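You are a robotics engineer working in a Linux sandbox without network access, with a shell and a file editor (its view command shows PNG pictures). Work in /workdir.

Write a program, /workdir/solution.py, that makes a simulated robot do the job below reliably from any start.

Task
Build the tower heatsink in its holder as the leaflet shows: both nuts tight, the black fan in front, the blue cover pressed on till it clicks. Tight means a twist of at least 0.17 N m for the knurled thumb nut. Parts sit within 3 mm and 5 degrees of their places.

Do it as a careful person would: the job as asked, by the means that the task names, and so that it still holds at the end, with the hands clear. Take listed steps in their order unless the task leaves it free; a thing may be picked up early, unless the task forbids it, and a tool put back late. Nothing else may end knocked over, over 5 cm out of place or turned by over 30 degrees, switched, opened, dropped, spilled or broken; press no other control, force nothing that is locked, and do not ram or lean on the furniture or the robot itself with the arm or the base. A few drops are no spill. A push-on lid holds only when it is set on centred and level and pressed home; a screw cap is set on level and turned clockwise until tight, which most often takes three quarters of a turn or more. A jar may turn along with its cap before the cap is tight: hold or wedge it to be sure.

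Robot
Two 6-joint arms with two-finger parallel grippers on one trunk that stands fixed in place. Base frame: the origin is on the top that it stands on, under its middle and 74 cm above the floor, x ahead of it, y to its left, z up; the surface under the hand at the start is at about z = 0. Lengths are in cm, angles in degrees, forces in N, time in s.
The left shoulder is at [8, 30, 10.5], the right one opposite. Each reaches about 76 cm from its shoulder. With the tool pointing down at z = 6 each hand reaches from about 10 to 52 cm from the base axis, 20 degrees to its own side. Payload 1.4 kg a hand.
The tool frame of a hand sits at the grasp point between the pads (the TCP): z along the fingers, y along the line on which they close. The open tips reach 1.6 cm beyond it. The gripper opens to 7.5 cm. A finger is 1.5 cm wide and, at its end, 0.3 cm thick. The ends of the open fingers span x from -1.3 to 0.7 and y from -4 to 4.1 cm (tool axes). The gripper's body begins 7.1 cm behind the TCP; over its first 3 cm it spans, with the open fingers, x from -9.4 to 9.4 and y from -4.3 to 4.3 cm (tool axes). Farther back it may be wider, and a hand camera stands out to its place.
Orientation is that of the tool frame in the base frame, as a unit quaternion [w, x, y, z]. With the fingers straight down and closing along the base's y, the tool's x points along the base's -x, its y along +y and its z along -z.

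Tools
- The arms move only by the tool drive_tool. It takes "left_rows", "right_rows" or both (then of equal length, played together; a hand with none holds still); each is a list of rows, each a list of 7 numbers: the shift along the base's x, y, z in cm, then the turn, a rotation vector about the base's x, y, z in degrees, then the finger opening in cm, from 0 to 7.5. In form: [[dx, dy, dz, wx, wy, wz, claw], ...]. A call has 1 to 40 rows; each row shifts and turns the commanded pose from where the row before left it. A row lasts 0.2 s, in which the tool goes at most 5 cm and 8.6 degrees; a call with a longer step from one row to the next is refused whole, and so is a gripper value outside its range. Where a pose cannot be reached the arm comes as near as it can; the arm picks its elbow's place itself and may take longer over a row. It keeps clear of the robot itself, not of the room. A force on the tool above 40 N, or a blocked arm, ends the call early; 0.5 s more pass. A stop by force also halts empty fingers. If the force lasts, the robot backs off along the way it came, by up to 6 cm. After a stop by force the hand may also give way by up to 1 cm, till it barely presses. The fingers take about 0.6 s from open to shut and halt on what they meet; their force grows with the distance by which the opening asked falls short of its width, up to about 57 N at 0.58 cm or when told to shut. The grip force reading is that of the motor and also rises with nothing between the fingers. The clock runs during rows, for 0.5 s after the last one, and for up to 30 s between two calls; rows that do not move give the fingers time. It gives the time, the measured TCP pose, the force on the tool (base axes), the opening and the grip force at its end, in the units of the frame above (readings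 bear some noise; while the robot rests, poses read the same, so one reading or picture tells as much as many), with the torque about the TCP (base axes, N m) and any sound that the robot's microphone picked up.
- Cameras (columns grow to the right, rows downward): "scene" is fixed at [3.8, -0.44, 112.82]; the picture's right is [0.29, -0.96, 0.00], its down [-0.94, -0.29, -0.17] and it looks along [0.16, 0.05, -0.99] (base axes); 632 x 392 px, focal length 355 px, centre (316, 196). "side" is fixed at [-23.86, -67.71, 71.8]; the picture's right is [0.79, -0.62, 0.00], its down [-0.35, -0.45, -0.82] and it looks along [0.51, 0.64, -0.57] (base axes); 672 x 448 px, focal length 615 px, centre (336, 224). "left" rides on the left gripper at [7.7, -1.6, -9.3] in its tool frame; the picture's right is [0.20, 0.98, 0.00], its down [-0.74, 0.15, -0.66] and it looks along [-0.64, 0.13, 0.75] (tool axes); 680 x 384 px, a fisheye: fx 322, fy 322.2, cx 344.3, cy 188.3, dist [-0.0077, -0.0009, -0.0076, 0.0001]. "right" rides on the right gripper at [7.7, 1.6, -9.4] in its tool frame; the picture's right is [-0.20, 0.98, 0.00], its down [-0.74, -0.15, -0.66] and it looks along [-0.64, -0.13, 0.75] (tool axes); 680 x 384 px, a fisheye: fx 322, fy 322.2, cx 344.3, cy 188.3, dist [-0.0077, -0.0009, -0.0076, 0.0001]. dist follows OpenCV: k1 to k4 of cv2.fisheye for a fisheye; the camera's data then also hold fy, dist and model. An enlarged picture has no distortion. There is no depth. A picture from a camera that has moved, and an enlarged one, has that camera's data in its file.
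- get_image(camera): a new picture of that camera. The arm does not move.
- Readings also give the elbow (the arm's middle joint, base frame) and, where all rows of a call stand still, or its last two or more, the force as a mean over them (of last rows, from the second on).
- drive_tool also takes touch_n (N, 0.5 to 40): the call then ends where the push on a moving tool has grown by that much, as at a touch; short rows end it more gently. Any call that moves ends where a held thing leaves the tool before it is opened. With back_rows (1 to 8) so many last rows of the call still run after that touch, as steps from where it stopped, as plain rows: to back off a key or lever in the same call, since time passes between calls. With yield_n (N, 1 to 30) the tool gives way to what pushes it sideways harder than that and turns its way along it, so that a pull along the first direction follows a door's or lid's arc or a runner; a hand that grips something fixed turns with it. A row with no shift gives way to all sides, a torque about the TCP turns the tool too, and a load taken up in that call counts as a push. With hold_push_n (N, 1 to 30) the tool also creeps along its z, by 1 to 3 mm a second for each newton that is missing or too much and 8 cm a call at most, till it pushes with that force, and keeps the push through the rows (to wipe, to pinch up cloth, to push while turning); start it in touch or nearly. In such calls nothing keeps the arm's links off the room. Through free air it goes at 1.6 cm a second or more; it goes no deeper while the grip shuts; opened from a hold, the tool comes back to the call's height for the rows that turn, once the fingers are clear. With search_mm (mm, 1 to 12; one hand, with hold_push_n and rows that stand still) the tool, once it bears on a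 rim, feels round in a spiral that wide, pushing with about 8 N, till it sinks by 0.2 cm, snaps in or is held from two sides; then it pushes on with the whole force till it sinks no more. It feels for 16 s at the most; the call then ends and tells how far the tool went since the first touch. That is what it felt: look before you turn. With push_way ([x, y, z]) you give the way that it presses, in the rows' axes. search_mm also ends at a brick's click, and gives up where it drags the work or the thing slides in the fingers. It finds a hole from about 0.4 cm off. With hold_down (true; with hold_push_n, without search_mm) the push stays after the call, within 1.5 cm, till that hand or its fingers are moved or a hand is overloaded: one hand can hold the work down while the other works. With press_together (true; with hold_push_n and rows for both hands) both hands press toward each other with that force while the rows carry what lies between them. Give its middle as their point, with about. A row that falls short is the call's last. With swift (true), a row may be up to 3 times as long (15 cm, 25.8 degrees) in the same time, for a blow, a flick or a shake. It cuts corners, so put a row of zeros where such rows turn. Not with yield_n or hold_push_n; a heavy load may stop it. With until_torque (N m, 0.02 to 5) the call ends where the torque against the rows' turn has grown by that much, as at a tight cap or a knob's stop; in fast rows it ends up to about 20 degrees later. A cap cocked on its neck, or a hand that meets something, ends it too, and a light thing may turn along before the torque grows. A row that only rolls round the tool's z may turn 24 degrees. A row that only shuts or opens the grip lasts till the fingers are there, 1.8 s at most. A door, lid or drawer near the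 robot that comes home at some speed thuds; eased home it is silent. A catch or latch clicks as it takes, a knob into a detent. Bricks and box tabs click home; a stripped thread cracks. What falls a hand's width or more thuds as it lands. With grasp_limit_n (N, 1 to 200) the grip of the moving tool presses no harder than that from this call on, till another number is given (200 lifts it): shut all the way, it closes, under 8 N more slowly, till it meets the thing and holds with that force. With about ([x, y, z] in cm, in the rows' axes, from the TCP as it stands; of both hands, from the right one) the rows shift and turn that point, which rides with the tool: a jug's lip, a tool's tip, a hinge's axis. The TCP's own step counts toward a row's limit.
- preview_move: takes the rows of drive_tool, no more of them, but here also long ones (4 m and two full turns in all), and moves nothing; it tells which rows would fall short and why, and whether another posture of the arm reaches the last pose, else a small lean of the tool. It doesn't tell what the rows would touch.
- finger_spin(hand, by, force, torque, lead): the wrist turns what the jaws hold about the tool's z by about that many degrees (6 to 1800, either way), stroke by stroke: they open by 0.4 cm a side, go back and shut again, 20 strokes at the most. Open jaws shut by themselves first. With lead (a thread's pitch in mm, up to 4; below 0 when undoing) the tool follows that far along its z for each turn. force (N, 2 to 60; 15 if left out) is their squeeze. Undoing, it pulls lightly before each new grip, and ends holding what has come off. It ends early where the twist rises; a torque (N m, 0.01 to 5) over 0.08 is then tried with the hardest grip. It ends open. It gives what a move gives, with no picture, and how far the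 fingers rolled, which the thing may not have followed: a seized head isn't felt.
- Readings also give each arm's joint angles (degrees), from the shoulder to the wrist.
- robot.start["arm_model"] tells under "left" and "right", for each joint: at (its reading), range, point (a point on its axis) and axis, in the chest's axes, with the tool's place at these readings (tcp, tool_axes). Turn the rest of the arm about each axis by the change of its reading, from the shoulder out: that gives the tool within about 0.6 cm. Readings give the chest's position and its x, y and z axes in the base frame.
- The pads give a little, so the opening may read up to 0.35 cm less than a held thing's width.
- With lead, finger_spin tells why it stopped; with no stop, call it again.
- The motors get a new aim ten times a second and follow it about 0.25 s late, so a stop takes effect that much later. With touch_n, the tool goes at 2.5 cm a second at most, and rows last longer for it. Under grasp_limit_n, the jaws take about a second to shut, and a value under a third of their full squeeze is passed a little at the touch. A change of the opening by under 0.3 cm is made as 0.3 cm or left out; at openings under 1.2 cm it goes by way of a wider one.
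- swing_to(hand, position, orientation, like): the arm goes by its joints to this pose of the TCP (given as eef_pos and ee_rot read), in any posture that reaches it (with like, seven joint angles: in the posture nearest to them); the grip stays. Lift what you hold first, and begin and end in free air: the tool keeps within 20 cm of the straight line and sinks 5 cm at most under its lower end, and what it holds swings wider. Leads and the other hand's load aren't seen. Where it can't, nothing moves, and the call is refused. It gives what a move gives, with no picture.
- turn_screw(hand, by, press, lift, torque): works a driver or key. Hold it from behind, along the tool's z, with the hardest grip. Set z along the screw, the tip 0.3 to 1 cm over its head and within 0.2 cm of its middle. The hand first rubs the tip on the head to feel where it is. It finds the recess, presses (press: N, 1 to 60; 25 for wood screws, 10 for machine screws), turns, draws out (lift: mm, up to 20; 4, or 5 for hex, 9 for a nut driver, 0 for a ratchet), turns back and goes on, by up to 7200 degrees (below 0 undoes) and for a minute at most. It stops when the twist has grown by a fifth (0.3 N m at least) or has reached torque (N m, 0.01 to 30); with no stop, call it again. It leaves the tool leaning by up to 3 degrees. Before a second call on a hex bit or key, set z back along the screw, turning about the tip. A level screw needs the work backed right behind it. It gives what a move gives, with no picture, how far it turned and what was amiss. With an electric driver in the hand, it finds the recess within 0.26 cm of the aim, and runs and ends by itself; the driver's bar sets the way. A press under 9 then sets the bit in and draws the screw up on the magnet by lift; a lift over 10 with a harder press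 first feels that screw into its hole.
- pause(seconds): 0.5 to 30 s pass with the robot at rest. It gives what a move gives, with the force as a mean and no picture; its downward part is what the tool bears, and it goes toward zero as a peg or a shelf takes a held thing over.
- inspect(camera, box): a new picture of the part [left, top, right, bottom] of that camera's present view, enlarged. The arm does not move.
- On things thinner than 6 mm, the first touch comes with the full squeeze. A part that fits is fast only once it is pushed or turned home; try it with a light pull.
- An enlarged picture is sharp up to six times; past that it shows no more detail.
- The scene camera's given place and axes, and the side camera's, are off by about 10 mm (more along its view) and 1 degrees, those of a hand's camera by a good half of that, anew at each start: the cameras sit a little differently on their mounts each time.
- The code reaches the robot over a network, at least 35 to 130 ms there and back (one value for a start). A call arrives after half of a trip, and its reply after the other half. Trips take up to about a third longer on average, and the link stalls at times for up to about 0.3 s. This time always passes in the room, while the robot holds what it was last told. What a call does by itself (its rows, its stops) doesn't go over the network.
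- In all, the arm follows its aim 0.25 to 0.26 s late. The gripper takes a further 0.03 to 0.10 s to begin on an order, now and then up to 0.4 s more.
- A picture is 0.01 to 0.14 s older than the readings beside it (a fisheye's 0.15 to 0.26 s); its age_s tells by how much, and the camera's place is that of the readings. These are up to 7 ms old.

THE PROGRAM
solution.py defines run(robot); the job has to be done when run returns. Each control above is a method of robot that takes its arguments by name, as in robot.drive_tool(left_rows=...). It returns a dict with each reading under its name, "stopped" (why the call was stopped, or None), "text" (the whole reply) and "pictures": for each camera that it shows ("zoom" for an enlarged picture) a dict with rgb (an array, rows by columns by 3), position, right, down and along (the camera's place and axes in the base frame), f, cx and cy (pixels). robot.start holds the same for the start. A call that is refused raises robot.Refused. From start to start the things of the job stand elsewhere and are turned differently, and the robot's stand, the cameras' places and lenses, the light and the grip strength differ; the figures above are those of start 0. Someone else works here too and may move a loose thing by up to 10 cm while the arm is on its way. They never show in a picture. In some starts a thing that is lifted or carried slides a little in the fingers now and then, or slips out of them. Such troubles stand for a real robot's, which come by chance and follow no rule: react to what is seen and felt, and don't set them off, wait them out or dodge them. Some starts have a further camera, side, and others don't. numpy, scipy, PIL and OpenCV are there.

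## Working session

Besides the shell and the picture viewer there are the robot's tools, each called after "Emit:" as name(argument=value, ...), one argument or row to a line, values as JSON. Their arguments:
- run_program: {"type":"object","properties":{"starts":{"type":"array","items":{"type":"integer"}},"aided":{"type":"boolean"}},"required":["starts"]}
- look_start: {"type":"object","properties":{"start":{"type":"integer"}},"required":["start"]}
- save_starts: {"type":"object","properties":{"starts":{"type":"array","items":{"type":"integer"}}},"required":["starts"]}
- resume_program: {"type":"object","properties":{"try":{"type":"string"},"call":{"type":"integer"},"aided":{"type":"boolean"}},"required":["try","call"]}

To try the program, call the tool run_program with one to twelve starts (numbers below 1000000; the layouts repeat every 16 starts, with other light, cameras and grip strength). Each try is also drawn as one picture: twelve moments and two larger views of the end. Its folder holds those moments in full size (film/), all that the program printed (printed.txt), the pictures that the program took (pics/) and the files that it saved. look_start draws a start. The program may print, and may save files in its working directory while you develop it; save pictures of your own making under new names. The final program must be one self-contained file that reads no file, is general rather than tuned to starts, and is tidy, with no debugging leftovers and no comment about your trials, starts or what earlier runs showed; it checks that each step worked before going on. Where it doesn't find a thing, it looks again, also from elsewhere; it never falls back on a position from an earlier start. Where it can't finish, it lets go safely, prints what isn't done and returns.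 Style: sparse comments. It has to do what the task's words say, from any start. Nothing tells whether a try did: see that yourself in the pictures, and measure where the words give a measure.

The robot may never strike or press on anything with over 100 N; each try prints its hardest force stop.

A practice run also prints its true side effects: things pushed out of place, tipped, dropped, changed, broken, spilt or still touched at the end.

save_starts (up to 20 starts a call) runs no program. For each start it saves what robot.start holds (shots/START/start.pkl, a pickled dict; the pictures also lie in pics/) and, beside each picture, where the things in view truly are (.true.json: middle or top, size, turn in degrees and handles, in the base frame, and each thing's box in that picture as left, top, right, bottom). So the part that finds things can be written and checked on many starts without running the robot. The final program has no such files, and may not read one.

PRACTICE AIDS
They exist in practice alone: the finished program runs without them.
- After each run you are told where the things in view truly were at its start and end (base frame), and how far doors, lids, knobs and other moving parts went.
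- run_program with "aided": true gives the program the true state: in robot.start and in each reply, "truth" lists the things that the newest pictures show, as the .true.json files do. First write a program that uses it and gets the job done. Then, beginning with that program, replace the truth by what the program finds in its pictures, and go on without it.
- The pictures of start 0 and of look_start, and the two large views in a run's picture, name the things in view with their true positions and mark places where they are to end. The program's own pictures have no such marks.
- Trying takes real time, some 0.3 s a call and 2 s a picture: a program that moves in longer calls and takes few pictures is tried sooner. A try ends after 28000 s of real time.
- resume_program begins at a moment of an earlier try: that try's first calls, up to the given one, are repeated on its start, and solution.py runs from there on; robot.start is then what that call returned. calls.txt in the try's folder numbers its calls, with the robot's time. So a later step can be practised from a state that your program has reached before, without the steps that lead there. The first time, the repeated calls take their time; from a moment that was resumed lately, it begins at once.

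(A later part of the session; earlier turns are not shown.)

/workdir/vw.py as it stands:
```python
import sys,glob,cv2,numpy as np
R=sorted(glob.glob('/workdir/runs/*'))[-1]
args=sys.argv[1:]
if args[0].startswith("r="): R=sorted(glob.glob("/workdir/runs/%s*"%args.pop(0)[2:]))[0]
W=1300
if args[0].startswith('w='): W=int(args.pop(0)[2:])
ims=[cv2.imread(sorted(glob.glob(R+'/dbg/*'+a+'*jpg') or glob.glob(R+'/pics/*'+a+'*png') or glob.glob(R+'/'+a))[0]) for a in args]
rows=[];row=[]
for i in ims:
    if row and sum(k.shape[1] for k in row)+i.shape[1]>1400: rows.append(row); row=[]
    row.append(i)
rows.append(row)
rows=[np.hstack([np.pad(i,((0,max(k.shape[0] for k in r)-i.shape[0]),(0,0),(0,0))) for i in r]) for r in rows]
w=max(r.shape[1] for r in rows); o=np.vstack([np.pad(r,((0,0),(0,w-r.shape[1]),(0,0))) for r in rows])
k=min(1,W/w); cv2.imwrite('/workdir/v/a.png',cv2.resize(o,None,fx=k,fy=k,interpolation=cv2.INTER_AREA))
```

```bash
cd /workdir && cat dev/r.py; cat /tmp/g.py; cat dev/base.py; cat dry.py | head -120; grep -n "set_down" src/*.py
```

```text
exec(open('/workdir/dev/drop.py').read().split('def run')[0].split('Arm.drive=drive; Hands.take=take')[1])
def run(robot):
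    j=restore(robot,'/workdir/runs/%s/ck_%s.pkl'%CK)
    for a in j.arms: a.take_in(robot.start); a.aim=a.q; a.claw=a.opening
    GO(j)
    for arm in j.arms[::-1]: j.clear_away(arm)
CK=('059_start49','step04')
def GO(j):
    j.things=[b for b in j.things if b.name!='bar']
    try: dict(j.steps())['the clamp bar']()
    except Lost as e: print('bar',e)
    for n in ('pack','nut','cover'):
        b=j.named(n)[0]; j.examine(b); p=b.T[:3,3].copy()
        try: j.drag(b)
        except (Lost,Trouble) as e: print(n,e)
        print(n,p,b.T[:3,3])

import pickle, os, time
np.set_printoptions(precision=2,suppress=True,linewidth=200)
class Spy:
    def __init__(s,r,n=0): s.r=r; s.n=n; s.start=r.start; s.Refused=r.Refused; s.truth={}; s.t=0
    def __getattr__(s,k):
        f=getattr(s.r,k)
        def g(**kw):
            s.n+=1; out=f(**kw); s.t=out.get('t',s.t)
            if out.get('truth'): s.truth=out['truth']
            if k not in('get_image','inspect','preview_move'):
                h='left' if 'left_rows' in kw or kw.get('hand')=='left' else 'right'; rows=np.array(kw.get(h+'_rows',[[0]*7]))
                extra=[l for l in out['text'].split('\n') if any(w in l.lower() for w in('short','search','slid'))]
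                if out.get('heard'): LOG.write('%d HEARD %s\n'%(s.n,out['heard'])); extra.append(out['heard'])
                if out.get('stopped') and not kw.get('touch_n') and not kw.get('until_torque'): LOG.write('%d STOP %s\n'%(s.n,out['stopped'][:150]))
                CALLS.write('%d %s t%.0f %s n%d d%s c%.2f %s -> p%s F%s M%s o%.2f g%.0f %s %s\n'%(s.n,k[:5],s.t,h[0],len(rows),rows[:,:6].sum(0),rows[-1,6],{a:b for a,b in kw.items() if 'rows' not in a} or '',np.array(out[h+'_eef_pos']),np.array(out.get(h+'_mean force',out[h+'_wrist_force'])),np.array(out[h+'_ft_torque']),out[h+'_opening'],out[h+'_finger_force'],out['stopped'] or '',extra or '')); CALLS.flush()
            return out
        return g
CALLS=open('moves.txt','w'); LOG=open('log.txt','w'); SPY=[None]; T0=time.time()
def note(*a):
    line=' '.join('%.2f'%x if isinstance(x,(float,np.floating)) else str(x) for x in a)
    LOG.write('%d %s\n'%(SPY[0].n,line)); LOG.flush(); CALLS.write('# '+line+'\n')
def snap(label,views,bodies,others=()):
    os.makedirs('dbg',exist_ok=True)
    if DUMP: pickle.dump(dict(views=[(dict(v.picture,rgb=cv2.imencode('.jpg',v.rgb,[1,96,cv2.IMWRITE_JPEG_SAMPLING_FACTOR,cv2.IMWRITE_JPEG_SAMPLING_FACTOR_444])[1]),[(nm(s),T) for s,T in v.screens]) for v in views],cam=views[0].camera.T,prior=views[0].camera.prior,doubt=views[0].camera.doubt,bodies=[(nm(b.shape),b.T) for b in bodies],others=[(nm(b.shape),b.T) for b in others],truth=SPY[0].truth),open('dbg/%04d_%s.pkl'%(SPY[0].n,label),'wb'))
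    ims=[overlay(v,bodies,1,others) for v in views]; h=max(i.shape[0] for i in ims)
    cv2.imwrite('dbg/%04d_%s.jpg'%(SPY[0].n,label),np.hstack([np.pad(i,((0,h-i.shape[0]),(0,0),(0,0))) for i in ims])[...,::-1])
class P(pickle.Pickler):
    def persistent_id(s,o):
        if isinstance(o,Spy): return 'robot'
        for k,v in SHAPES.items():
            if o is v: return k
    def reducer_override(s,o):
        if isinstance(o,type) and o.__name__ in globals() and globals()[o.__name__] is o and o.__module__==P.__module__: return (eval,('__import__("builtins").G["%s"]'%o.__name__,))
        return NotImplemented
class U(pickle.Unpickler):
    def persistent_load(s,k): return SPY[0] if k=='robot' else SHAPES[k]
import builtins; builtins.G=globals()
def keep(job,label):
    P(open('ck_%s.pkl'%label,'wb')).dump((SPY[0].n,job.robot.start,job)); note('CHECKPOINT',label,'t=%.0f real=%.0f cpu=%.0f rss=%d'%(SPY[0].t,time.time()-T0,time.process_time(),__import__('resource').getrusage(0).ru_maxrss/1e3))
def restore(robot,path):
    SPY[0]=Spy(robot); n,start,job=U(open(path,'rb')).load(); SPY[0].n=n; SPY[0].start=start; return job
TRUE={'base':'copper base','pipe':'heat pipe','bar':'clamp bar','nut':'thumb nut','pack':'fin pack','cover':'top cover','black fan':'fan','white fan':'fan'}
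def truly(job,body):
    """true centre/yaw/tilt of the nearest such thing, and my estimate, both from the holder"""
    tr=SPY[0].truth
    if not tr or body is None: return ''
    if isinstance(tr,dict): tr=tr.get('things',tr)
    h=job.holder.T; H=np.array([32,-5.5,0] if h[0,3]<34.7 else [37,-10.5,0])
    T=next((a.T@a.grip for a in job.arms if a.held is body),body.T); T=inv(h)@T
    c=carry(T,(body.shape.low+body.shape.high)/2)
    ts=[t for t in tr if TRUE[body.name] in t['name']]
    if not ts: return 'unseen'
    t=min(ts,key=lambda t:norm(t['centre']-H-c))
    return 'TRUE %s yaw %s tilt %s | mine %s %.1f %.1f'%(t['centre']-H,t['yaw'],t['tilt'],c,wrap(yaw_of(T)-90,180),tilt_of(T))
DUMP=True
def nm(s): return next((k for k,v in SHAPES.items() if v is s),None) or round(2*(s.lines[:,1].max(initial=0)-FINGER[-1,4]),1)
exec(open('/workdir/off.py').read())
import json
LAY=pickle.load(open('/workdir/layouts.pkl','rb'))
START=pickle.load(open('/workdir/shots/0/start.pkl','rb'))
class Rob:
    start=START; Refused=KeyError
NM={'copper base block':'base','clamp bar':'bar','fin pack':'pack','slide-on fan':'fan','knurled thumb nut':'nut','top cover':'cover'}
OUT=[]; VERB=False
def note(*a):
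    if a[0]=='goal' and a[1]<0.3: OUT.append('TIGHTGOAL %.2f %s'%(a[1],'/'.join(f.function for f in __import__('inspect').stack()[2:5])))
    if a[0] in('TROUBLE','GAVE UP','rrt','relay','spans','watchers') or VERB: OUT.append(' '.join('%.2f'%x if isinstance(x,(float,np.floating)) else str(x) for x in a))
G['note']=note; G['keep']=G['snap']=lambda *a:None; G['truly']=lambda *a:''
def follow(s,q,claws=None,**o):
    q=np.array(q); j=s.job; T=s.chain.forward(np.vstack([s.aim,q]))[0]; d=gap(T[1:],T[:-1])
    if norm(d[:,:3]).max()>5 or norm(d[:,3:]).max()>8.6: OUT.append('ROW TOO LONG %.1f %.1f'%(norm(d[:,:3]).max(),norm(d[:,3:]).max()))
    if s.chain.room(q).min()<0: OUT.append('LIMIT %s %.1f'%(j.doing,s.chain.room(q).min()))
    P=np.vstack([s.between(a,b,.5) for a,b in zip([s.aim,*q],q)]); j.rows+=len(q)+4
    caller=[f.function for f in __import__('inspect').stack()[1:5]]
    free='travel' in caller
    held=s.held
    if not free: s.held=None
    c=s.clearance(P,None if claws is None else 3.0,spare=[] if free else [j.top,held,j.target]+[j.holder]*(j.doing=='base')+[b for b in j.built[1:] if b.name in('base','bar')]); s.held=held
    if c.min()<0.15:
        s.held=held if free else None
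        OUT.append('TIGHT %s %s %.2f %s'%(j.doing,'/'.join(caller[:3]),c.min(),[(n,float(d),k) for n,d,k,*_ in why(s,P[c.argmin()]) if d<.3 and k<-2][:3])); s.held=held
    s.q=s.aim=q[-1]
def jaws(s,o,**k): s.claw=o; s.opening=o if o else s.job.width
def allows(s,q,o):
    P,r=s.balls(q,o); g=s.job.stand.gaps(P[:,:-2],r[:-2])[0]; g[-7]+=1.6
    return g.min()>-0.3
Arm.follow=follow; Arm.jaws=jaws; Arm.allows=allows
class Dry(Job):
    rows=0; doing=''; target=None; width=0
    def prepare(s):
        for a in s.arms: a.job=s; a.q=a.aim=PARKED; a.errors[:6]=s.rng.normal(size=6)*[1,.7,.7,2,2,2]; a.errors[9:11]=s.rng.normal(size=2)*.8
        H=s.H; s.holder=Body(SHAPES['holder'],flat(*H,0,0)); s.holder.name='holder'; s.built.append(s.holder)
        back=flat(H[0],0)
        s.walls += [Body(make_block(x, (-90, 90), z), back) for x, z in (((34.5, 60), (0, 90)), ((19, 60), (39, 90)))]
        s.add('rack',Body(SHAPES['rack'],flat(H[0]+7.4,H[1]+29)))
        for x in (-4,0,4): s.add('pipe',Body(SHAPES['pipe'],flat(H[0]+7.4+x,H[1]+29,.7)))
        for y in (54,-49): s.add('carton',Body(SHAPES['carton'],flat(H[0]+11,H[1]+y)))
        s.add('leaflet',Body(SHAPES['leaflet'],flat(H[0]+s.leaf[0],H[1]+s.leaf[1])))
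        for n,T in s.parts: s.add(n,Body(KINDS[n].shape,T))
    def study(s,*a): return True
    def check_grip(s,*a): pass
    def examine(s,*a): pass
    def sight(s,*a): return 1
    watch=sight
    def seated(s,*a): return True
    def take(s,arm,body,g):
        s.width=g.width; s.target=body; return Job.take(s,arm,body,g)
    def install(s,name,*a):
        s.doing=name; return Job.install(s,name,*a)
    def press_cover(s):
        s.right.snapped=True; s.target=s.built[-1]; Job.press_cover(s)
Arm.look=lambda s:None
_f=Arm.follow
def f2(s,q,claws=None,**o):
    _f(s,q,claws,**o)
    if o.get('until_torque') or claws is not None or s.job.doing=='nut': s.torque=np.array([0,0,1.]) if claws is None or len(claws)==len(q) and claws[-2] else np.zeros(3)
    return 'stop' if o.get('until_torque') else None
Arm.follow=f2
def layout(k):
    th=LAY[k%16]; H=np.array([32,-5.5]) if [t for t in th if 'pipe' in t['name']][0]['centre'][1]>21 else np.array([37,-10.5])
    parts=[]; fans=['black fan','white fan']
    for t in th:
        n=NM.get(t['name'])
        if n: parts.append((fans.pop(0) if n=='fan' else n,flat(*t['centre'][:2],0,t['yaw']-90)))
    lf=[t for t in th if 'leaflet' in t['name']]
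    leaf=(lf[0]['centre'][0]-9.6-H[0],lf[0]['centre'][1]-H[1]) if lf else {0:(16.6,2.3),2:(16.9,6.5),4:(16.2,4.1),5:(15.1,16.3)}.get(k%16,(15,1))
    return H,parts,leaf
def scramble(k,rng):
    H,parts,leaf=layout(k); out=[]
    fixed=[Body(SHAPES['holder'],flat(*H)),Body(SHAPES['rack'],flat(H[0]+7.4,H[1]+29)),Body(SHAPES['leaflet'],flat(H[0]+leaf[0],H[1]+leaf[1])),Body(make_robot_stand(0),np.eye(4))]+[Body(SHAPES['carton'],flat(H[0]+11,H[1]+y)) for y in (54,-49)]
    for i,(n,_) in enumerate(parts):
        for _ in range(999):
            H2,p2,_=layout(rng.integers(16))
            if H2[0]!=H[0]: continue
            T=[T for m,T in p2 if m==n]; T=T[rng.integers(len(T))]; T=flat(*(T[:2,3]+rng.normal(size=2)*1.5),0,rng.uniform(0,360))
            b=Body(KINDS[n].shape,T)
            if all(c.shape.distance(carry(inv(c.T)@T,b.shape.skin),3).min()>1.5 for c in fixed) and not(T[0,3]>H[0]+leaf[0]-2 and abs(T[1,3]-H[1]-leaf[1])<24): break
        fixed.append(b); out.append((n,T))
    return H,out,leaf
def dry(k):
    OUT.clear(); j=Dry(Rob()); j.rng=np.random.default_rng(k); j.H,j.parts,j.leaf=layout(k) if k<100 else scramble(k,j.rng); t=time.time()
    print('==',k,end=' '); j.build(); return j,time.time()-t
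if __name__=='__main__':
    pat=os.environ.get('PAT','TROUBLE|GAVE|TIGHT|LIMIT|ROW')
    for k in eval(sys.argv[1]):
        j,t=dry(k); import re
        print('   cpu %.0f rows %d relays %s spans %s'%(t,j.rows,[o.split()[1] for o in OUT if o.startswith('relay')],[int(max(np.ptp(eval('[%s]'%','.join(x.split()))) for x in re.findall(r'\[(.*?)\]',o))) for o in OUT if o.startswith('spans')]))
        print('     rrt',[o[4:] for o in OUT if o.startswith('rrt') and o!='rrt 0 2.20'])
        for o in list(dict.fromkeys(o for o in OUT if re.match(pat,o)))[:8]: print('    ',o[:170])
        sys.stdout.flush()
src/i_hands.py:223:                    self.set_down(carrier, release, T)
src/i_hands.py:229:    def set_down(self, arm, release, T):
src/i_hands.py:286:            self.set_down(arm, *body.home)
src/j_steps.py:62:                        self.set_down(hand, *hand.held.home)
src/j_steps.py:226:        self.set_down(arm, *nut.home)
src/j_steps.py:321:            self.set_down(arm, *arm.held.home)
```

```bash
cd /workdir && awk -F' ' '$1>=118 && $1<=150' runs/062_start59/log.txt | cut -c1-200; grep -E "^(12[2-9]|13[0-9]|14[0-2]) " runs/062_start59/moves.txt | cut -c1-260
```

```text
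118 seated pipe 0.68 0.68 [ 0.08 -0.06  0.06  0.03 -1.58  0.39] 
118 CHECKPOINT step02 t=290 real=593 cpu=340 rss=374
118 goal 3.00
121 study pipe 0.71 0.71 [-0.41 -0.08  0.    0.    0.   -0.02]
121 goal 1.00
123 study pipe 0.78 0.78 [ 0.07  0.06  0.    0.   -0.    0.04]
125 grasp miss [ 0.01 -0.04 -0.18  0.08 -0.11 -0.13]
126 width 6.51 6.59
128 grip pipe 0.62 [-0.08  0.06  0.03 -0.34 -0.73  0.06] 0.61 [-0.09  0.06  0.05 -0.47 -0.87 -0.06]
128 CHECKPOINT held3 t=307 real=605 cpu=341 rss=374
128 goal 0.20
132 TROUBLE the left arm is held up
132 goal 0.20
137 grip pipe 0.25 [-0.11  0.02 -0.05  0.12  0.12  0.61] 0.33 [ 1.22 -0.18  1.4   3.59  1.98  1.78]
137 SLID
137 fix left 0.16 0.08 [ 0.02 -0.11  0.06 -0.03 -0.1  -0.  ]
137 align [-0.66  0.13  1.57  1.66 -0.96  2.33] 
143 grip pipe 0.32 [-0.01  0.1  -0.32 -0.24 -1.51  0.26] 0.67 [ 1.19  0.15 -0.43 -1.48  4.39 -0.22]
143 SLID
143 fix left 0.16 0.57 [ 0.07  0.11 -0.02 -0.   -0.11  0.02]
143 align [ 1.71 -0.57  0.57 -0.85 -5.48 -2.34] 
147 grip pipe 0.68 [ 0.01 -0.01 -0.03  0.26  0.36  0.07] 0.68 [ 0.01 -0.01 -0.04  0.34  0.37  0.14]
147 fix left 0.12 0.55 [ 0.01  0.01 -0.02 -0.07  0.   -0.03]
147 align [ 0.09  0.02 -0.    0.22 -0.13  0.32] 
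122 drive t299 l n6 d[ 6.6   0.99 -3.62  0.28 -0.45 -0.11] c7.50  -> p[40.93 18.18  8.08] F[-1.23  0.81 -0.4 ] M[-0.01 -0.01 -0.02] o7.50 g0  
124 drive t300 l n3 d[ 0.08  0.06  0.06  0.06 -0.13 -0.  ] c7.50  -> p[40.99 18.2   8.09] F[-1.51  0.35 -0.23] M[-0.02  0.03  0.03] o7.50 g0  
125 drive t303 l n9 d[ 3.03  0.08  0.01  0.08 -0.13 -0.  ] c7.50 {'touch_n': 12} -> p[44.05 18.29  8.17] F[-1.61  0.45 -0.43] M[0. 0. 0.] o7.50 g0  
126 drive t304 l n2 d[0. 0. 0. 0. 0. 0.] c0.00  -> p[44.09 18.21  8.19] F[-1.09  0.56  0.11] M[ 0.   -0.03 -0.04] o6.51 g53  
127 drive t307 l n9 d[-0.01  0.06  5.02  0.01  0.   -0.  ] c0.00  -> p[44.09 18.31 13.05] F[-0.48  0.   -1.74] M[ 0.02 -0.02 -0.02] o6.51 g53  
129 drive t312 l n18 d[-10.23 -29.62   2.76  -2.15   3.01  -0.83] c0.00  -> p[ 33.72 -11.31  16.05] F[-0.88  1.33 -0.83] M[ 0.01  0.02 -0.02] o6.50 g52  
130 drive t315 l n8 d[ 2.45  0.2  -2.5   0.02 -0.29 -0.05] c0.00  -> p[ 35.79 -11.05  14.41] F[-6.44  1.95 14.95] M[ 0.    0.52 -0.16] o6.50 g53  
131 drive t316 l n4 d[ 0.43 -0.06 -1.03  0.24  0.01  0.95] c0.00  -> p[ 36.87 -11.06  14.12] F[-6.86  3.85 17.82] M[-0.03  0.49 -0.23] o6.50 g52  
132 drive t318 l n5 d[-0.72  0.08  2.68 -0.01  0.05  0.01] c0.00  -> p[ 36.15 -11.06  15.22] F[-0.93  2.75 -1.28] M[ 0.01 -0.02 -0.02] o6.50 g53  
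133 drive t320 l n9 d[ 0.11 -0.14 -3.53  0.32  1.85 -0.14] c0.00  -> p[ 36.42 -10.95  13.3 ] F[-7.06  0.7  20.53] M[0.55 0.56 0.5 ] o6.50 g53  
134 drive t321 l n3 d[-0.   -0.02 -0.6  -0.    0.    0.  ] c0.00  -> p[ 36.47 -10.96  13.14] F[-9.62  1.06 24.04] M[0.69 0.49 0.64] o6.50 g53  
135 drive t322 l n3 d[-0.19 -0.16 -0.42  0.29  1.44 -1.77] c0.00  -> p[ 36.65 -10.98  12.94] F[-11.48   0.83  25.04] M[0.86 0.46 1.11] o6.50 g52  
138 drive t325 l n4 d[-0.43  0.05  1.76  1.55 -2.3   4.21] c0.00  -> p[ 36.28 -11.48  13.39] F[-0.33  4.21  5.31] M[-0.11 -0.1  -0.41] o6.50 g53  
139 drive t327 l n4 d[-0.4   0.35  0.94 -0.53 -0.65  1.67] c0.00  -> p[ 35.98 -11.42  13.64] F[ 3.83 -1.12 -0.38] M[-0.04 -0.36 -0.67] o6.50 g52  
140 drive t328 l n3 d[-0.13  0.3   0.71 -0.31 -0.2   1.08] c0.00  -> p[ 35.55 -11.23  13.89] F[ 3.53 -1.3  -4.44] M[-0.15 -0.26 -0.56] o6.49 g52  
141 drive t329 l n3 d[ 0.25  0.13  0.49  0.72 -1.29 -0.37] c0.00  -> p[ 35.37 -10.77  14.39] F[ 0.08  1.   -1.17] M[-0.01  0.    0.  ] o6.49 g52  
```

```bash
cd /workdir && ls runs/062_start59/dbg | sed -n 20,50p | tr '\n' ' '; awk -F' ' '$1>=84 && $1<=118' runs/062_start59/log.txt | cut -c1-200; grep -E "^(9[0-9]|10[0-9]|11[0-8]) " runs/062_start59/moves.txt | cut -c1-200; python3 vw.py r=062_start59 0137_ 0143_ ; cat src/c_parts.py | sed -n 1,80p
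```

```text
0042_fix.pkl 0063_examine.jpg 0063_examine.pkl 0067_study.jpg 0067_study.pkl 0069_study.jpg 0069_study.pkl 0074_grip.jpg 0074_grip.pkl 0078_fix.jpg 0078_fix.pkl 0078_grip.jpg 0078_grip.pkl 0083_fix.jpg 0083_fix.pkl 0083_grip.jpg 0083_grip.pkl 0091_seated.jpg 0091_seated.pkl 0094_study.jpg 0094_study.pkl 0097_study.jpg 0097_study.pkl 0103_grip.jpg 0103_grip.pkl 0110_fix.jpg 0110_fix.pkl 0110_grip.jpg 0110_grip.pkl 0118_seated.jpg 0118_seated.pkl 86 feed [ 0.    0.   -0.08] [-0.04 -0.   -0.41  0.28  0.08 -0.16] [ 2.59 -1.49  2.87]
87 lower [-0.08 -0.03 -0.09  0.04  0.16 -0.17] [ 2.42 -0.22  5.7 ]
91 seated base 0.57 0.57 [ 0.03 -0.05  0.01 -0.57  0.12  0.05] 
91 CHECKPOINT step01 t=249 real=556 cpu=334 rss=374
91 goal 3.00
94 study pipe 0.70 0.70 [-0.12  0.22  0.    0.   -0.    0.05]
94 goal 1.72
97 study pipe 0.75 0.75 [-0.07 -0.06  0.    0.    0.    0.04]
100 grasp miss [ 0.09 -0.08  0.15 -0.14 -0.38 -0.12]
101 width 6.50 6.59
103 grip pipe 0.61 [ 0.02  0.03 -0.07 -0.37 -0.24  0.23] 0.61 [ 0.02  0.03 -0.06 -0.47 -0.29  0.14]
103 CHECKPOINT held2 t=268 real=569 cpu=336 rss=374
103 goal 0.95
110 grip pipe 0.63 [ 0.04  0.03 -0.09 -0.26 -0.11  0.17] 0.63 [ 0.04  0.03 -0.08 -0.3  -0.14  0.14]
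110 fix left 0.19 0.59 [-0.12 -0.08 -0.12 -0.11 -0.2  -0.33]
110 align [ 0.15  0.07  0.14 -0.16 -0.21  0.43] 
113 feed [0.  0.  2.7] [-0.03  0.   -0.38  0.06  0.07 -0.22] [-0.05 -0.85 -0.3 ]
114 lower [ 0.   -0.01  0.2  -0.52 -0.2   0.28] [-2.2   0.19  3.71]
118 seated pipe 0.68 0.68 [ 0.08 -0.06  0.06  0.03 -1.58  0.39] 
118 CHECKPOINT step02 t=290 real=593 cpu=340 rss=374
118 goal 3.00
92 drive t255 l n17 d[ -5.97  27.58   4.17 -13.27 -17.62  89.17] c5.90  -> p[30.28 16.54 11.46] F[-0.08 -0.46  0.31] M[ 0.01 -0.01 -0.02] o5.94 g0  
93 drive t256 l n2 d[0. 0. 0. 0. 0. 0.] c7.50  -> p[30.3  16.55 11.46] F[-0.16 -0.61 -0.04] M[-0.03  0.   -0.05] o7.50 g0  
95 drive t258 l n5 d[ 6.87  1.3  -3.54  0.56 -0.66  0.02] c7.50  -> p[37.17 17.9   8.1 ] F[-0.25 -0.14  0.55] M[0.   0.03 0.03] o7.50 g0  
96 drive t259 l n3 d[ 0.02  0.14 -0.09 -0.21  0.37  0.14] c7.50  -> p[37.25 18.03  7.95] F[-1.07  0.41 -0.36] M[-0.01  0.02 -0.02] o7.50 g0  
98 drive t261 l n3 d[-0.07 -0.05 -0.01  0.18  0.04  0.04] c7.50  -> p[37.22 17.88  7.93] F[-0.75  0.68 -0.59] M[-0.02 -0.01  0.  ] o7.50 g0  
99 drive t262 l n3 d[-0.05  0.1   0.   -0.05  0.02  0.23] c7.50  -> p[37.22 18.02  7.97] F[ 0.78 -1.24  0.11] M[0.02 0.   0.01] o7.50 g0  
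100 drive t264 l n9 d[ 3.04  0.07  0.    0.1  -0.15 -0.01] c7.50 {'touch_n': 12} -> p[40.09 18.22  7.78] F[-1.67  0.51 -0.3 ] M[0.01 0.03 0.04] o7.50 g0  
101 drive t266 l n2 d[0. 0. 0. 0. 0. 0.] c0.00  -> p[40.09 18.15  7.77] F[-0.62 -0.14  1.29] M[0.04 0.09 0.06] o6.50 g53  
102 drive t268 l n9 d[-0.    0.07  5.01  0.01  0.   -0.  ] c0.00  -> p[40.15 18.2  12.81] F[-0.08 -0.1  -1.24] M[ 0.01 -0.01  0.02] o6.50 g53  
104 drive t273 l n16 d[ -3.27 -29.69   1.77  -1.7    2.01  -0.48] c0.00  -> p[ 36.74 -11.56  14.81] F[-0.8   2.25 -1.36] M[-0.02 -0.01 -0.05] o6.50 g53  
105 drive t275 l n4 d[ 0.78  0.25 -1.84  0.01 -0.09 -0.02] c0.00  -> p[ 37.58 -11.14  12.68] F[ 0.09 -1.07 -0.44] M[-0.01 -0.01 -0.01] o6.50 g53  
106 drive t276 l n3 d[-0.   -0.02 -0.6  -0.    0.    0.  ] c0.00  -> p[ 37.57 -11.19  12.03] F[ 1.25 -2.3   0.37] M[ 0.01 -0.01  0.01] o6.50 g53  
107 drive t277 l n3 d[ 0.05 -0.03  0.12 -0.22 -0.07 -0.2 ] c0.00  -> p[ 37.61 -11.2   12.11] F[-0.03 -0.61 -1.39] M[0.02 0.01 0.03] o6.50 g53  
108 drive t278 l n3 d[ 0.03 -0.02  0.07 -0.24 -0.01 -0.04] c0.00  -> p[ 37.67 -11.2   12.2 ] F[ 0.96 -2.07 -0.56] M[ 0.02 -0.04  0.03] o6.50 g53  
111 drive t281 l n4 d[0.12 0.15 0.25 0.17 0.07 0.3 ] c0.00  -> p[ 37.74 -11.19  12.38] F[-0.01  0.46 -1.18] M[-0.05 -0.02  0.01] o6.50 g53  
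112 drive t282 l n5 d[-0.   -0.01 -0.5  -0.    0.    0.  ] c0.00  -> p[ 37.73 -11.11  11.99] F[ 0.8  -1.92 -0.21] M[-0.03  0.02  0.  ] o6.50 g53  
113 drive t284 l n7 d[-0.   -0.02 -0.7  -0.    0.    0.  ] c0.00  -> p[ 37.77 -11.13  11.46] F[-0.05 -0.85 -0.3 ] M[ 0.03  0.   -0.02] o6.50 g53  
114 drive t287 l n13 d[-0.02 -0.08 -3.1  -0.    0.    0.  ] c0.00 {'touch_n': 8} -> p[ 37.76 -11.15   8.84] F[-2.2   0.19  3.71] M[0.03 0.04 0.2 ] o6.50 g53  
115 drive t289 l n2 d[0. 0. 0. 0. 0. 0.] c7.50  -> p[ 37.88 -11.17   8.67] F[-0.56  0.2   1.09] M[0.02 0.02 0.05] o7.50 g0  
116 drive t290 l n6 d[-2.96 -0.    0.4  -0.63 -0.18  0.29] c7.50  -> p[ 34.93 -11.37   8.66] F[ 0.83 -2.36  0.12] M[ 0.   -0.03 -0.04] o7.50 g0  
# ---------------------------------------------------------------- the parts
# Each has its origin under its middle and the holder's axes when in place: x from front to back, z up.

SIDES = (-1, 1)
PLATE, COMB_TOP, PITCH, STUD_X, LEG_Y = 0.8, 4.8, 1.5, 4.2, 2.9
PIPE_R, PIPE_H, RACK_PLATE, RACK_PITCH = 0.395, 12.5, 0.7, 4.0
PACK_H, NUT_H, NUT_R, STUD_H, FAN_X = 2.0, 1.25, 1.08, 3.1, 3.34
TIP = 1.4


def make_holder():
    s = Shape()
    s.box((-7.5, 7.5), (-7, 7), (0.1, PLATE), (0.12, 0.12))
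    s.outline([(-7.2, -3, PLATE), (-6.1, -3, PLATE), (-6.1, 3, PLATE), (-7.2, 3, PLATE)], weight=1.5)
    bevel = (0.23, 0.23)
    for i in SIDES:
        for j in SIDES:
            s.circle((i * 6.8, j * 6.3, PLATE + 0.17), 0.335)
            for a, b in ((0.42, 1.08), (1.92, 2.575)):
                s.box((j * a, j * b), (i * 2.195, i * 3.34), (PLATE, COMB_TOP), bevel, weight=0.5)
        s.box((-2.575, 2.575), (i * 3.34, i * 4), (PLATE, COMB_TOP), bevel, weight=0.5)
        s.box((i * 5.23, i * 5.79), (-1.1, 1.1), (PLATE, 1.37), (0.21, 0.21), weight=0.5)
        s.box((-2, 2), (i * 1.835, i * 2.4), (PLATE, 1.2), (0.21, 0.21), weight=0.3)
    return s.done()


def make_rack():
    s = Shape()
    s.box((-6, 6), (-5.1, 5.1), (0, RACK_PLATE), (0.12, 0.12))
    for i in SIDES:
        for j in SIDES:
            s.circle((i * 5.3, j * 4.4, RACK_PLATE + 0.17), 0.335, weight=2)
            for x in (-RACK_PITCH, 0, RACK_PITCH):
                s.box((x + j * 0.45, x + j * 1.05), (i * 2.2, i * 3.34), (RACK_PLATE, 4.7), (0.23, 0.23), weight=0)
        s.box((-5.05, 5.05), (i * 3.34, i * 4), (RACK_PLATE, 4.7), (0.23, 0.23), weight=0.2)
    return s.done()


def make_base():
    s = Shape(0.15)
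    s.box((-2.6, 2.6), (-1.79, 1.79), (0, 0.5))
    for i in SIDES:
        s.box((i * 2.6, i * 5.18), (-1.19, 1.19), (0, 0.39))
        for a, b in ((0.425, 1.075), (1.925, 2.6)):
            s.box((i * a, i * b), (-1.79, 1.79), (0.5, 1.1), (0.17, 0.17), weight=0.5)
        s.rod((i * STUD_X, 0, 0.39), (i * STUD_X, 0, 1.37), 0.69, ends=(False, True))
        s.rod((i * STUD_X, 0, 1.37), (i * STUD_X, 0, STUD_H - 0.17), 0.245, weight=1.5)
        s.rod((i * STUD_X, 0, STUD_H - 0.17), (i * STUD_X, 0, STUD_H), 0.245, 0.15, ends=(False, True))
    return s.done()


def make_pipe():
    s = Shape()
    for i in SIDES:
        s.rod((0, i * LEG_Y, PIPE_R + 1), (0, i * LEG_Y, PIPE_H - 1), PIPE_R)
        s.rod((0, i * LEG_Y, PIPE_H - 1), (0, i * LEG_Y, PIPE_H), PIPE_R, 0.1, weight=3)
        arc = [(0, i * (LEG_Y - 1 + np.sin(t)), PIPE_R + 1 - np.cos(t)) for t in np.linspace(0, np.pi / 2, 4)]
        for a, b in zip(arc, arc[1:]):
            s.rod(a, b, PIPE_R)
    s.rod((0, 1 - LEG_Y, PIPE_R), (0, LEG_Y - 1, PIPE_R), PIPE_R)
    return s.done()


def make_bar():
    s = Shape(0.15)
    s.box((-5.3, 5.3), (-1.4, 1.4), (0, 0.8), corner=0.4)
    s.box((-2.2, 2.2), (-1.32, 1.32), (0.8, 1.8), weight=0.4)
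    for i in SIDES:
        s.circle((i * STUD_X, 0, 0.8), 0.29, weight=2)
    return s.done()


def make_nut():
    s = Shape(0.08)
    s.rod((0, 0, 0.25), (0, 0, NUT_H), NUT_R, ends=(True, True))
    s.rod((0, 0, 0), (0, 0, 0.25), 0.8, ends=(True, False))
    s.circle((0, 0, NUT_H), 0.28, weight=2)
    return s.done()
```

View /workdir/v/a.png

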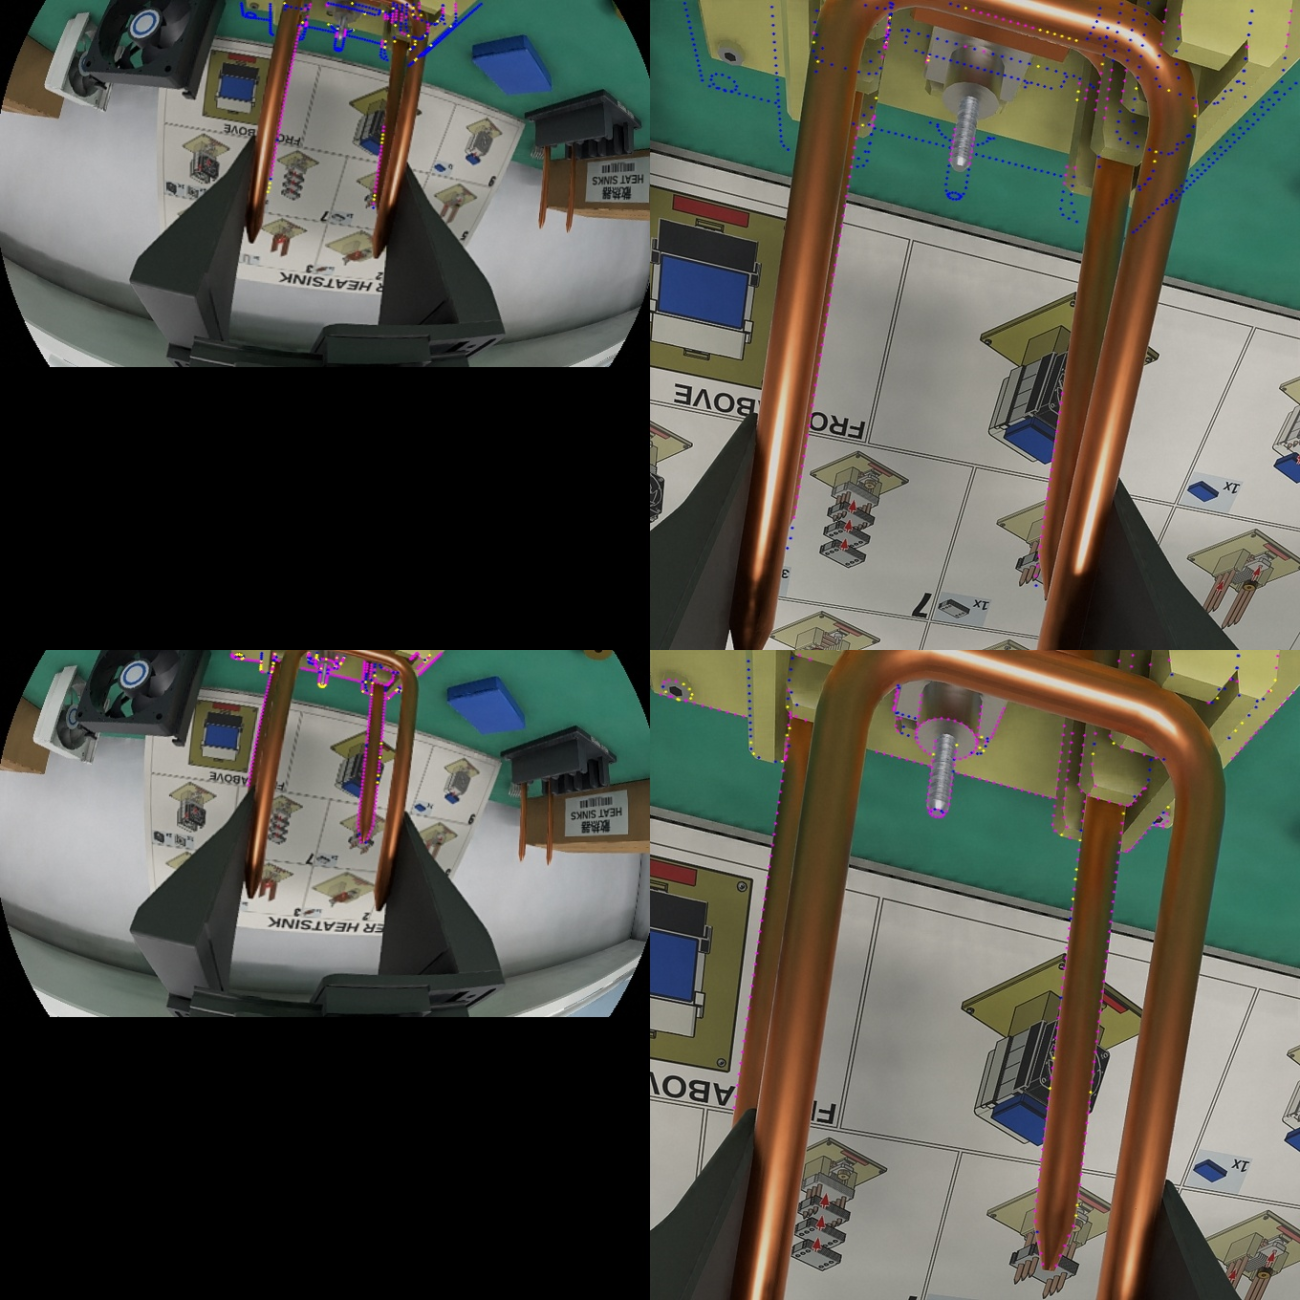

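```bash
cd /workdir && for r in runs/048_* runs/053_* runs/054_* runs/055_* runs/058_* runs/062_*; do grep -B1 -H " SLID" $r/log.txt | grep grip | sed 's/runs.//; s/.log.txt-/ /; s/  */ /g' | cut -c1-170; done; grep -H "held up" runs/04[8]_*/log.txt runs/05[3458]_*/log.txt runs/062_*/log.txt
```

```text
048_start28 174 grip pipe 0.50 [-0.06 0.01 -0.05 -0.22 -0.72 0.13] 0.63 [-0.43 0.17 0.16 0.23 0.81 0.11]
048_start28 185 grip pipe 0.47 [ 0.07 -0.01 0.01 -0. 0.71 -0.01] 0.55 [ 0.56 0.01 0.43 -0.58 1.23 -0.23]
048_start29 738 grip cover 0.62 [ 0.04 -0.02 -0.01 0.03 0.09 -0.28] 0.74 [ 0.12 -0.01 -0.07 -0.03 -0.42 -0.38]
048_start32 192 grip bar 0.48 [-0.01 -0. -0.01 0.65 -0.33 -0.33] 0.61 [-0.13 -0.02 0.38 0.78 -4.23 -0.37]
048_start32 701 grip cover 0.74 [-0.03 0.01 -0.03 -0.58 -0.01 0.51] 0.83 [-0. 0.04 -0.07 -1.57 0.01 0.55]
053_start27 145 grip pipe 0.46 [ 0.1 -0.02 0.25 0.12 -0.87 -0.37] 0.70 [ 0.74 -0.02 1.17 -0.37 -1.82 -0.9 ]
053_start27 506 grip pack 0.37 [ 0.05 -0.01 0.09 0.2 0.24 -0.01] 0.70 [ 0.18 0.01 0.17 0.02 2.84 -0.26]
053_start27 535 grip pack 0.25 [ 0.03 0.05 -0.01 -0.16 -0.14 1.01] 0.78 [ 0.33 0.04 0.13 -0.21 0.12 1.31]
053_start31 692 grip black fan 0.47 [-0.07 0.02 0.02 0.02 0.06 0.26] 0.56 [0.15 0.02 0.02 0.13 2. 1.23]
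053_start39 188 grip bar 0.46 [ 0.02 0.01 -0.01 0.56 -0.39 -0.09] 0.58 [-0.05 0. 0.27 0.74 -3.49 -0.1 ]
054_start34 528 grip pack 0.16 [-0.03 0.03 -0.07 -0.09 0.15 -0. ] 0.78 [ 0.1 0.01 -0.01 -0.06 5.16 0.72]
054_start34 708 grip cover 0.57 [ 0.01 -0.01 0.02 0.2 0.23 0.16] 0.69 [ 0.08 -0.02 -0.01 0.52 -0.31 0.31]
054_start34 725 grip cover 0.55 [-0.01 0.01 0.02 -0.14 0.41 -0.11] 0.76 [ 0.13 0.02 -0.08 -0.61 -0.15 -0.37]
054_start35 581 grip white fan 0.42 [ 0. 0.03 -0.02 -0.09 -0.02 0.36] 0.50 [-0.18 0.09 0.01 -0.55 -1.81 0.98]
054_start35 583 grip white fan 0.53 [ 0.06 0.01 0. -0.09 0.52 -0.01] 0.62 [ 0.14 0.07 -0.08 -0.56 1.4 -0.09]
054_start35 673 grip cover 0.51 [0.03 0. 0.01 0.1 0.2 0.32] 0.74 [ 0.15 0.01 -0.07 0.04 -0.3 0.23]
054_start36 120 grip pipe 0.47 [-0.01 -0. 0.18 0.48 -0.75 0.01] 0.59 [-0.28 0.02 0.09 0.26 -2.55 0.37]
054_start36 149 grip pipe 0.55 [ 0.01 -0.01 0.08 0.14 -0.23 0.37] 0.68 [-0.27 0.03 0.04 -0.24 -1.78 0.51]
054_start37 726 grip white fan 0.59 [ 0.02 0.02 0.02 -0.19 -0.15 0.29] 0.67 [-0.05 0.08 0.04 -0.83 -0.87 0.18]
054_start38 673 grip cover 0.69 [ 0.09 -0.01 -0.04 0.06 -0.92 0.69] 0.78 [ 0.09 0.03 -0.06 1.26 -0.95 1.53]
054_start40 672 grip white fan 0.61 [ 0.02 -0.07 -0.06 -0.15 0.05 -0.72] 0.71 [ 0.06 -0.02 -0.09 -0.77 0.18 -1.65]
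055_start41 705 grip cover 0.64 [ 0.04 -0.01 -0.03 0.05 0.25 -0.08] 0.73 [ 0.12 -0.02 -0.09 0.43 -0.16 -0.03]
055_start41 722 grip cover 0.63 [ 0.01 0.01 0. 0.03 0.41 -0.07] 0.76 [ 0.14 0.02 -0.1 -0.11 -0.02 -0.26]
055_start44 81 grip base 0.46 [ 0.14 0.01 -0.13 -0.2 -0.7 0.06] 0.56 [ 0.03 0.02 -0.11 0.36 -5.36 0.4 ]
055_start44 655 grip white fan 0.63 [ 0.01 -0.08 -0.03 0.2 0.2 -1.05] 0.74 [ 0.04 -0.1 -0.04 0.25 0.6 -1.55]
055_start44 751 grip cover 0.59 [ 0. 0.02 0.02 -0.1 0.25 0.09] 0.83 [ 0.19 0.04 -0.12 -0.72 -0.3 -0.18]
055_start46 607 grip white fan 0.38 [ 0.03 0.02 -0.12 -0.08 -0.02 -0.18] 0.68 [ 0.22 0.05 0.21 -0.28 -1.45 0.05]
055_start46 688 grip cover 0.63 [0.02 0.01 0.02 0.01 0.39 0.1 ] 0.81 [ 0.13 0.02 -0.07 -0.34 -0.06 -0.01]
055_start47 633 grip white fan 0.57 [-0.01 0.03 -0.04 -0.08 -0.13 0.27] 0.65 [-0.03 0.09 -0.01 -0.73 -1.15 -0.17]
058_start48 92 grip pipe 0.37 [ 0.04 -0.07 0.03 0.29 0.49 -0.54] 0.58 [ 0.37 -0. 0.01 0.24 -3.88 -1.16]
058_start48 115 grip pipe 0.58 [ 0.1 -0.03 -0.19 -0.13 0.31 0.08] 0.71 [-0.07 -0.14 -0.82 0.58 1.89 -0.19]
058_start48 139 grip pipe 0.66 [ 0.12 0.03 -0.16 -0.24 1.38 0.12] 0.75 [ 0.42 0.02 0.02 -0.27 2.27 0.06]
058_start48 240 grip bar 0.43 [ 0.09 -0. -0.02 -0.19 -0.17 0.71] 0.55 [ 0.27 0.11 -0.31 0.15 0.68 1.05]
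058_start48 680 grip white fan 0.15 [-0.01 0.01 0. -0.04 0.09 0.03] 0.42 [ 0.16 0.56 -0.21 0.16 -4.79 1.29]
058_start48 726 grip white fan 0.57 [-0.06 0.09 0.04 -0.63 0.01 0.8 ] 0.71 [-0.22 -0.12 0.28 0.49 0.73 2.3 ]
058_start50 629 grip pack 0.48 [-0.05 -0.03 -0. -0.21 0.13 -0.07] 0.60 [-0.02 0.03 0.05 -0.9 0.88 -0.62]
058_start50 723 grip pack 0.18 [ 0.08 -0.05 -0.01 -0.15 -0.2 0.08] 0.75 [ 0.12 0.01 -0.05 -0.28 6.86 0.46]
058_start51 453 grip nut 0.18 [ 0.04 0.04 -0.03 0.02 -0. 0.06] 0.49 [ 0.13 0.24 -0.18 0.02 -0. 0.51]
058_start51 473 grip nut 0.39 [ 0.05 0.02 0.13 -0.01 0.06 -0. ] 0.51 [-0.08 -0.02 0.35 -0.07 0.49 -0. ]
062_start54 86 grip pipe 0.56 [ 0.02 -0.03 -0.09 -0.24 0.97 -0. ] 0.64 [-0.21 0.07 0.04 -0.59 -0.08 0.27]
062_start54 115 grip pipe 0.54 [-0.02 -0.04 -0.09 0.36 0.4 0.21] 0.67 [-0.35 0.09 0.12 -0.45 -1.23 0.35]
062_start54 143 grip pipe 0.57 [-0.02 0. 0.04 0.49 -0.48 0.77] 0.69 [-0.28 0.02 0.07 -0.61 -1.36 -0.19]
062_start54 183 grip bar 0.45 [ 0.01 0.02 -0.01 -0.11 -0.41 -0.4 ] 0.60 [-0.03 -0. 0.24 -0.36 -3.43 -0.7 ]
062_start56 116 grip pipe 0.42 [ 0. 0.05 -0.05 0.1 0.8 -0.48] 0.55 [-0.03 0.03 0.07 0.09 -1.78 -0.99]
062_start57 722 grip cover 0.64 [ 0.03 -0.01 0.01 0.12 0.15 -0.1 ] 0.76 [ 0.13 -0.02 -0.06 0.64 -0.33 -0.05]
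062_start57 739 grip cover 0.55 [-0. 0.01 -0. 0.05 -0.03 0.01] 0.77 [ 0.13 0.03 -0.1 -0.24 -0.62 -0.35]
062_start58 57 grip base 0.44 [-0. 0.01 -0.02 0.12 0.46 0.41] 0.53 [ 0.08 0.01 -0.03 0.09 3.76 0.37]
062_start58 692 grip white fan 0.55 [ 0.06 -0.03 -0.04 -0.14 -0.27 0.19] 0.64 [-0. -0.08 0.06 -0.02 0.19 0.17]
062_start58 710 grip white fan 0.51 [ 0.06 0. 0.1 -0.16 0.02 0.09] 0.65 [ 0.21 0.02 0.2 -0.03 -1.08 0.26]
062_start59 137 grip pipe 0.25 [-0.11 0.02 -0.05 0.12 0.12 0.61] 0.33 [ 1.22 -0.18 1.4 3.59 1.98 1.78]
062_start59 143 grip pipe 0.32 [-0.01 0.1 -0.32 -0.24 -1.51 0.26] 0.67 [ 1.19 0.15 -0.43 -1.48 4.39 -0.22]
062_start59 226 grip bar 0.29 [-0.18 0.01 -0.02 0.17 0.08 -0.32] 0.56 [-0.44 0.02 0.29 0.23 -1.47 -0.74]
062_start59 515 grip pack 0.42 [ 0.07 -0. 0.06 0.08 1.16 -0.16] 0.72 [ 0.18 0.01 0.13 -0.11 3.39 -0.27]
062_start59 632 grip white fan 0.47 [ 0.01 -0.02 0.16 0.1 0.27 -0.58] 0.67 [ 0.06 -0.07 0.25 0.37 1.22 -1.23]
062_start59 670 grip white fan 0.61 [ 0.01 0.03 0.07 -0.38 -0.14 0.6 ] 0.74 [ 0.23 0.08 0.23 -0.85 -0.13 0.6 ]
062_start59 691 grip black fan 0.43 [-0.09 0.07 -0.02 0.35 -0.24 0.26] 0.60 [ 0.21 0.07 0.29 0.84 -1.06 0.26]
062_start59 741 grip cover 0.54 [-0.02 0.01 -0. 0.09 0. 0.09] 0.80 [ 0.15 0.01 -0.12 -0.22 -0.6 -0.21]
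runs/053_start34/log.txt:235 TROUBLE the right arm is held up
runs/053_start34/log.txt:244 TROUBLE the right arm is held up
runs/053_start34/log.txt:249 TROUBLE the right arm is held up
runs/053_start34/log.txt:257 TROUBLE the right arm is held up
runs/053_start34/log.txt:257 GAVE UP the right arm is held up
runs/062_start59/log.txt:132 TROUBLE the left arm is held up
```

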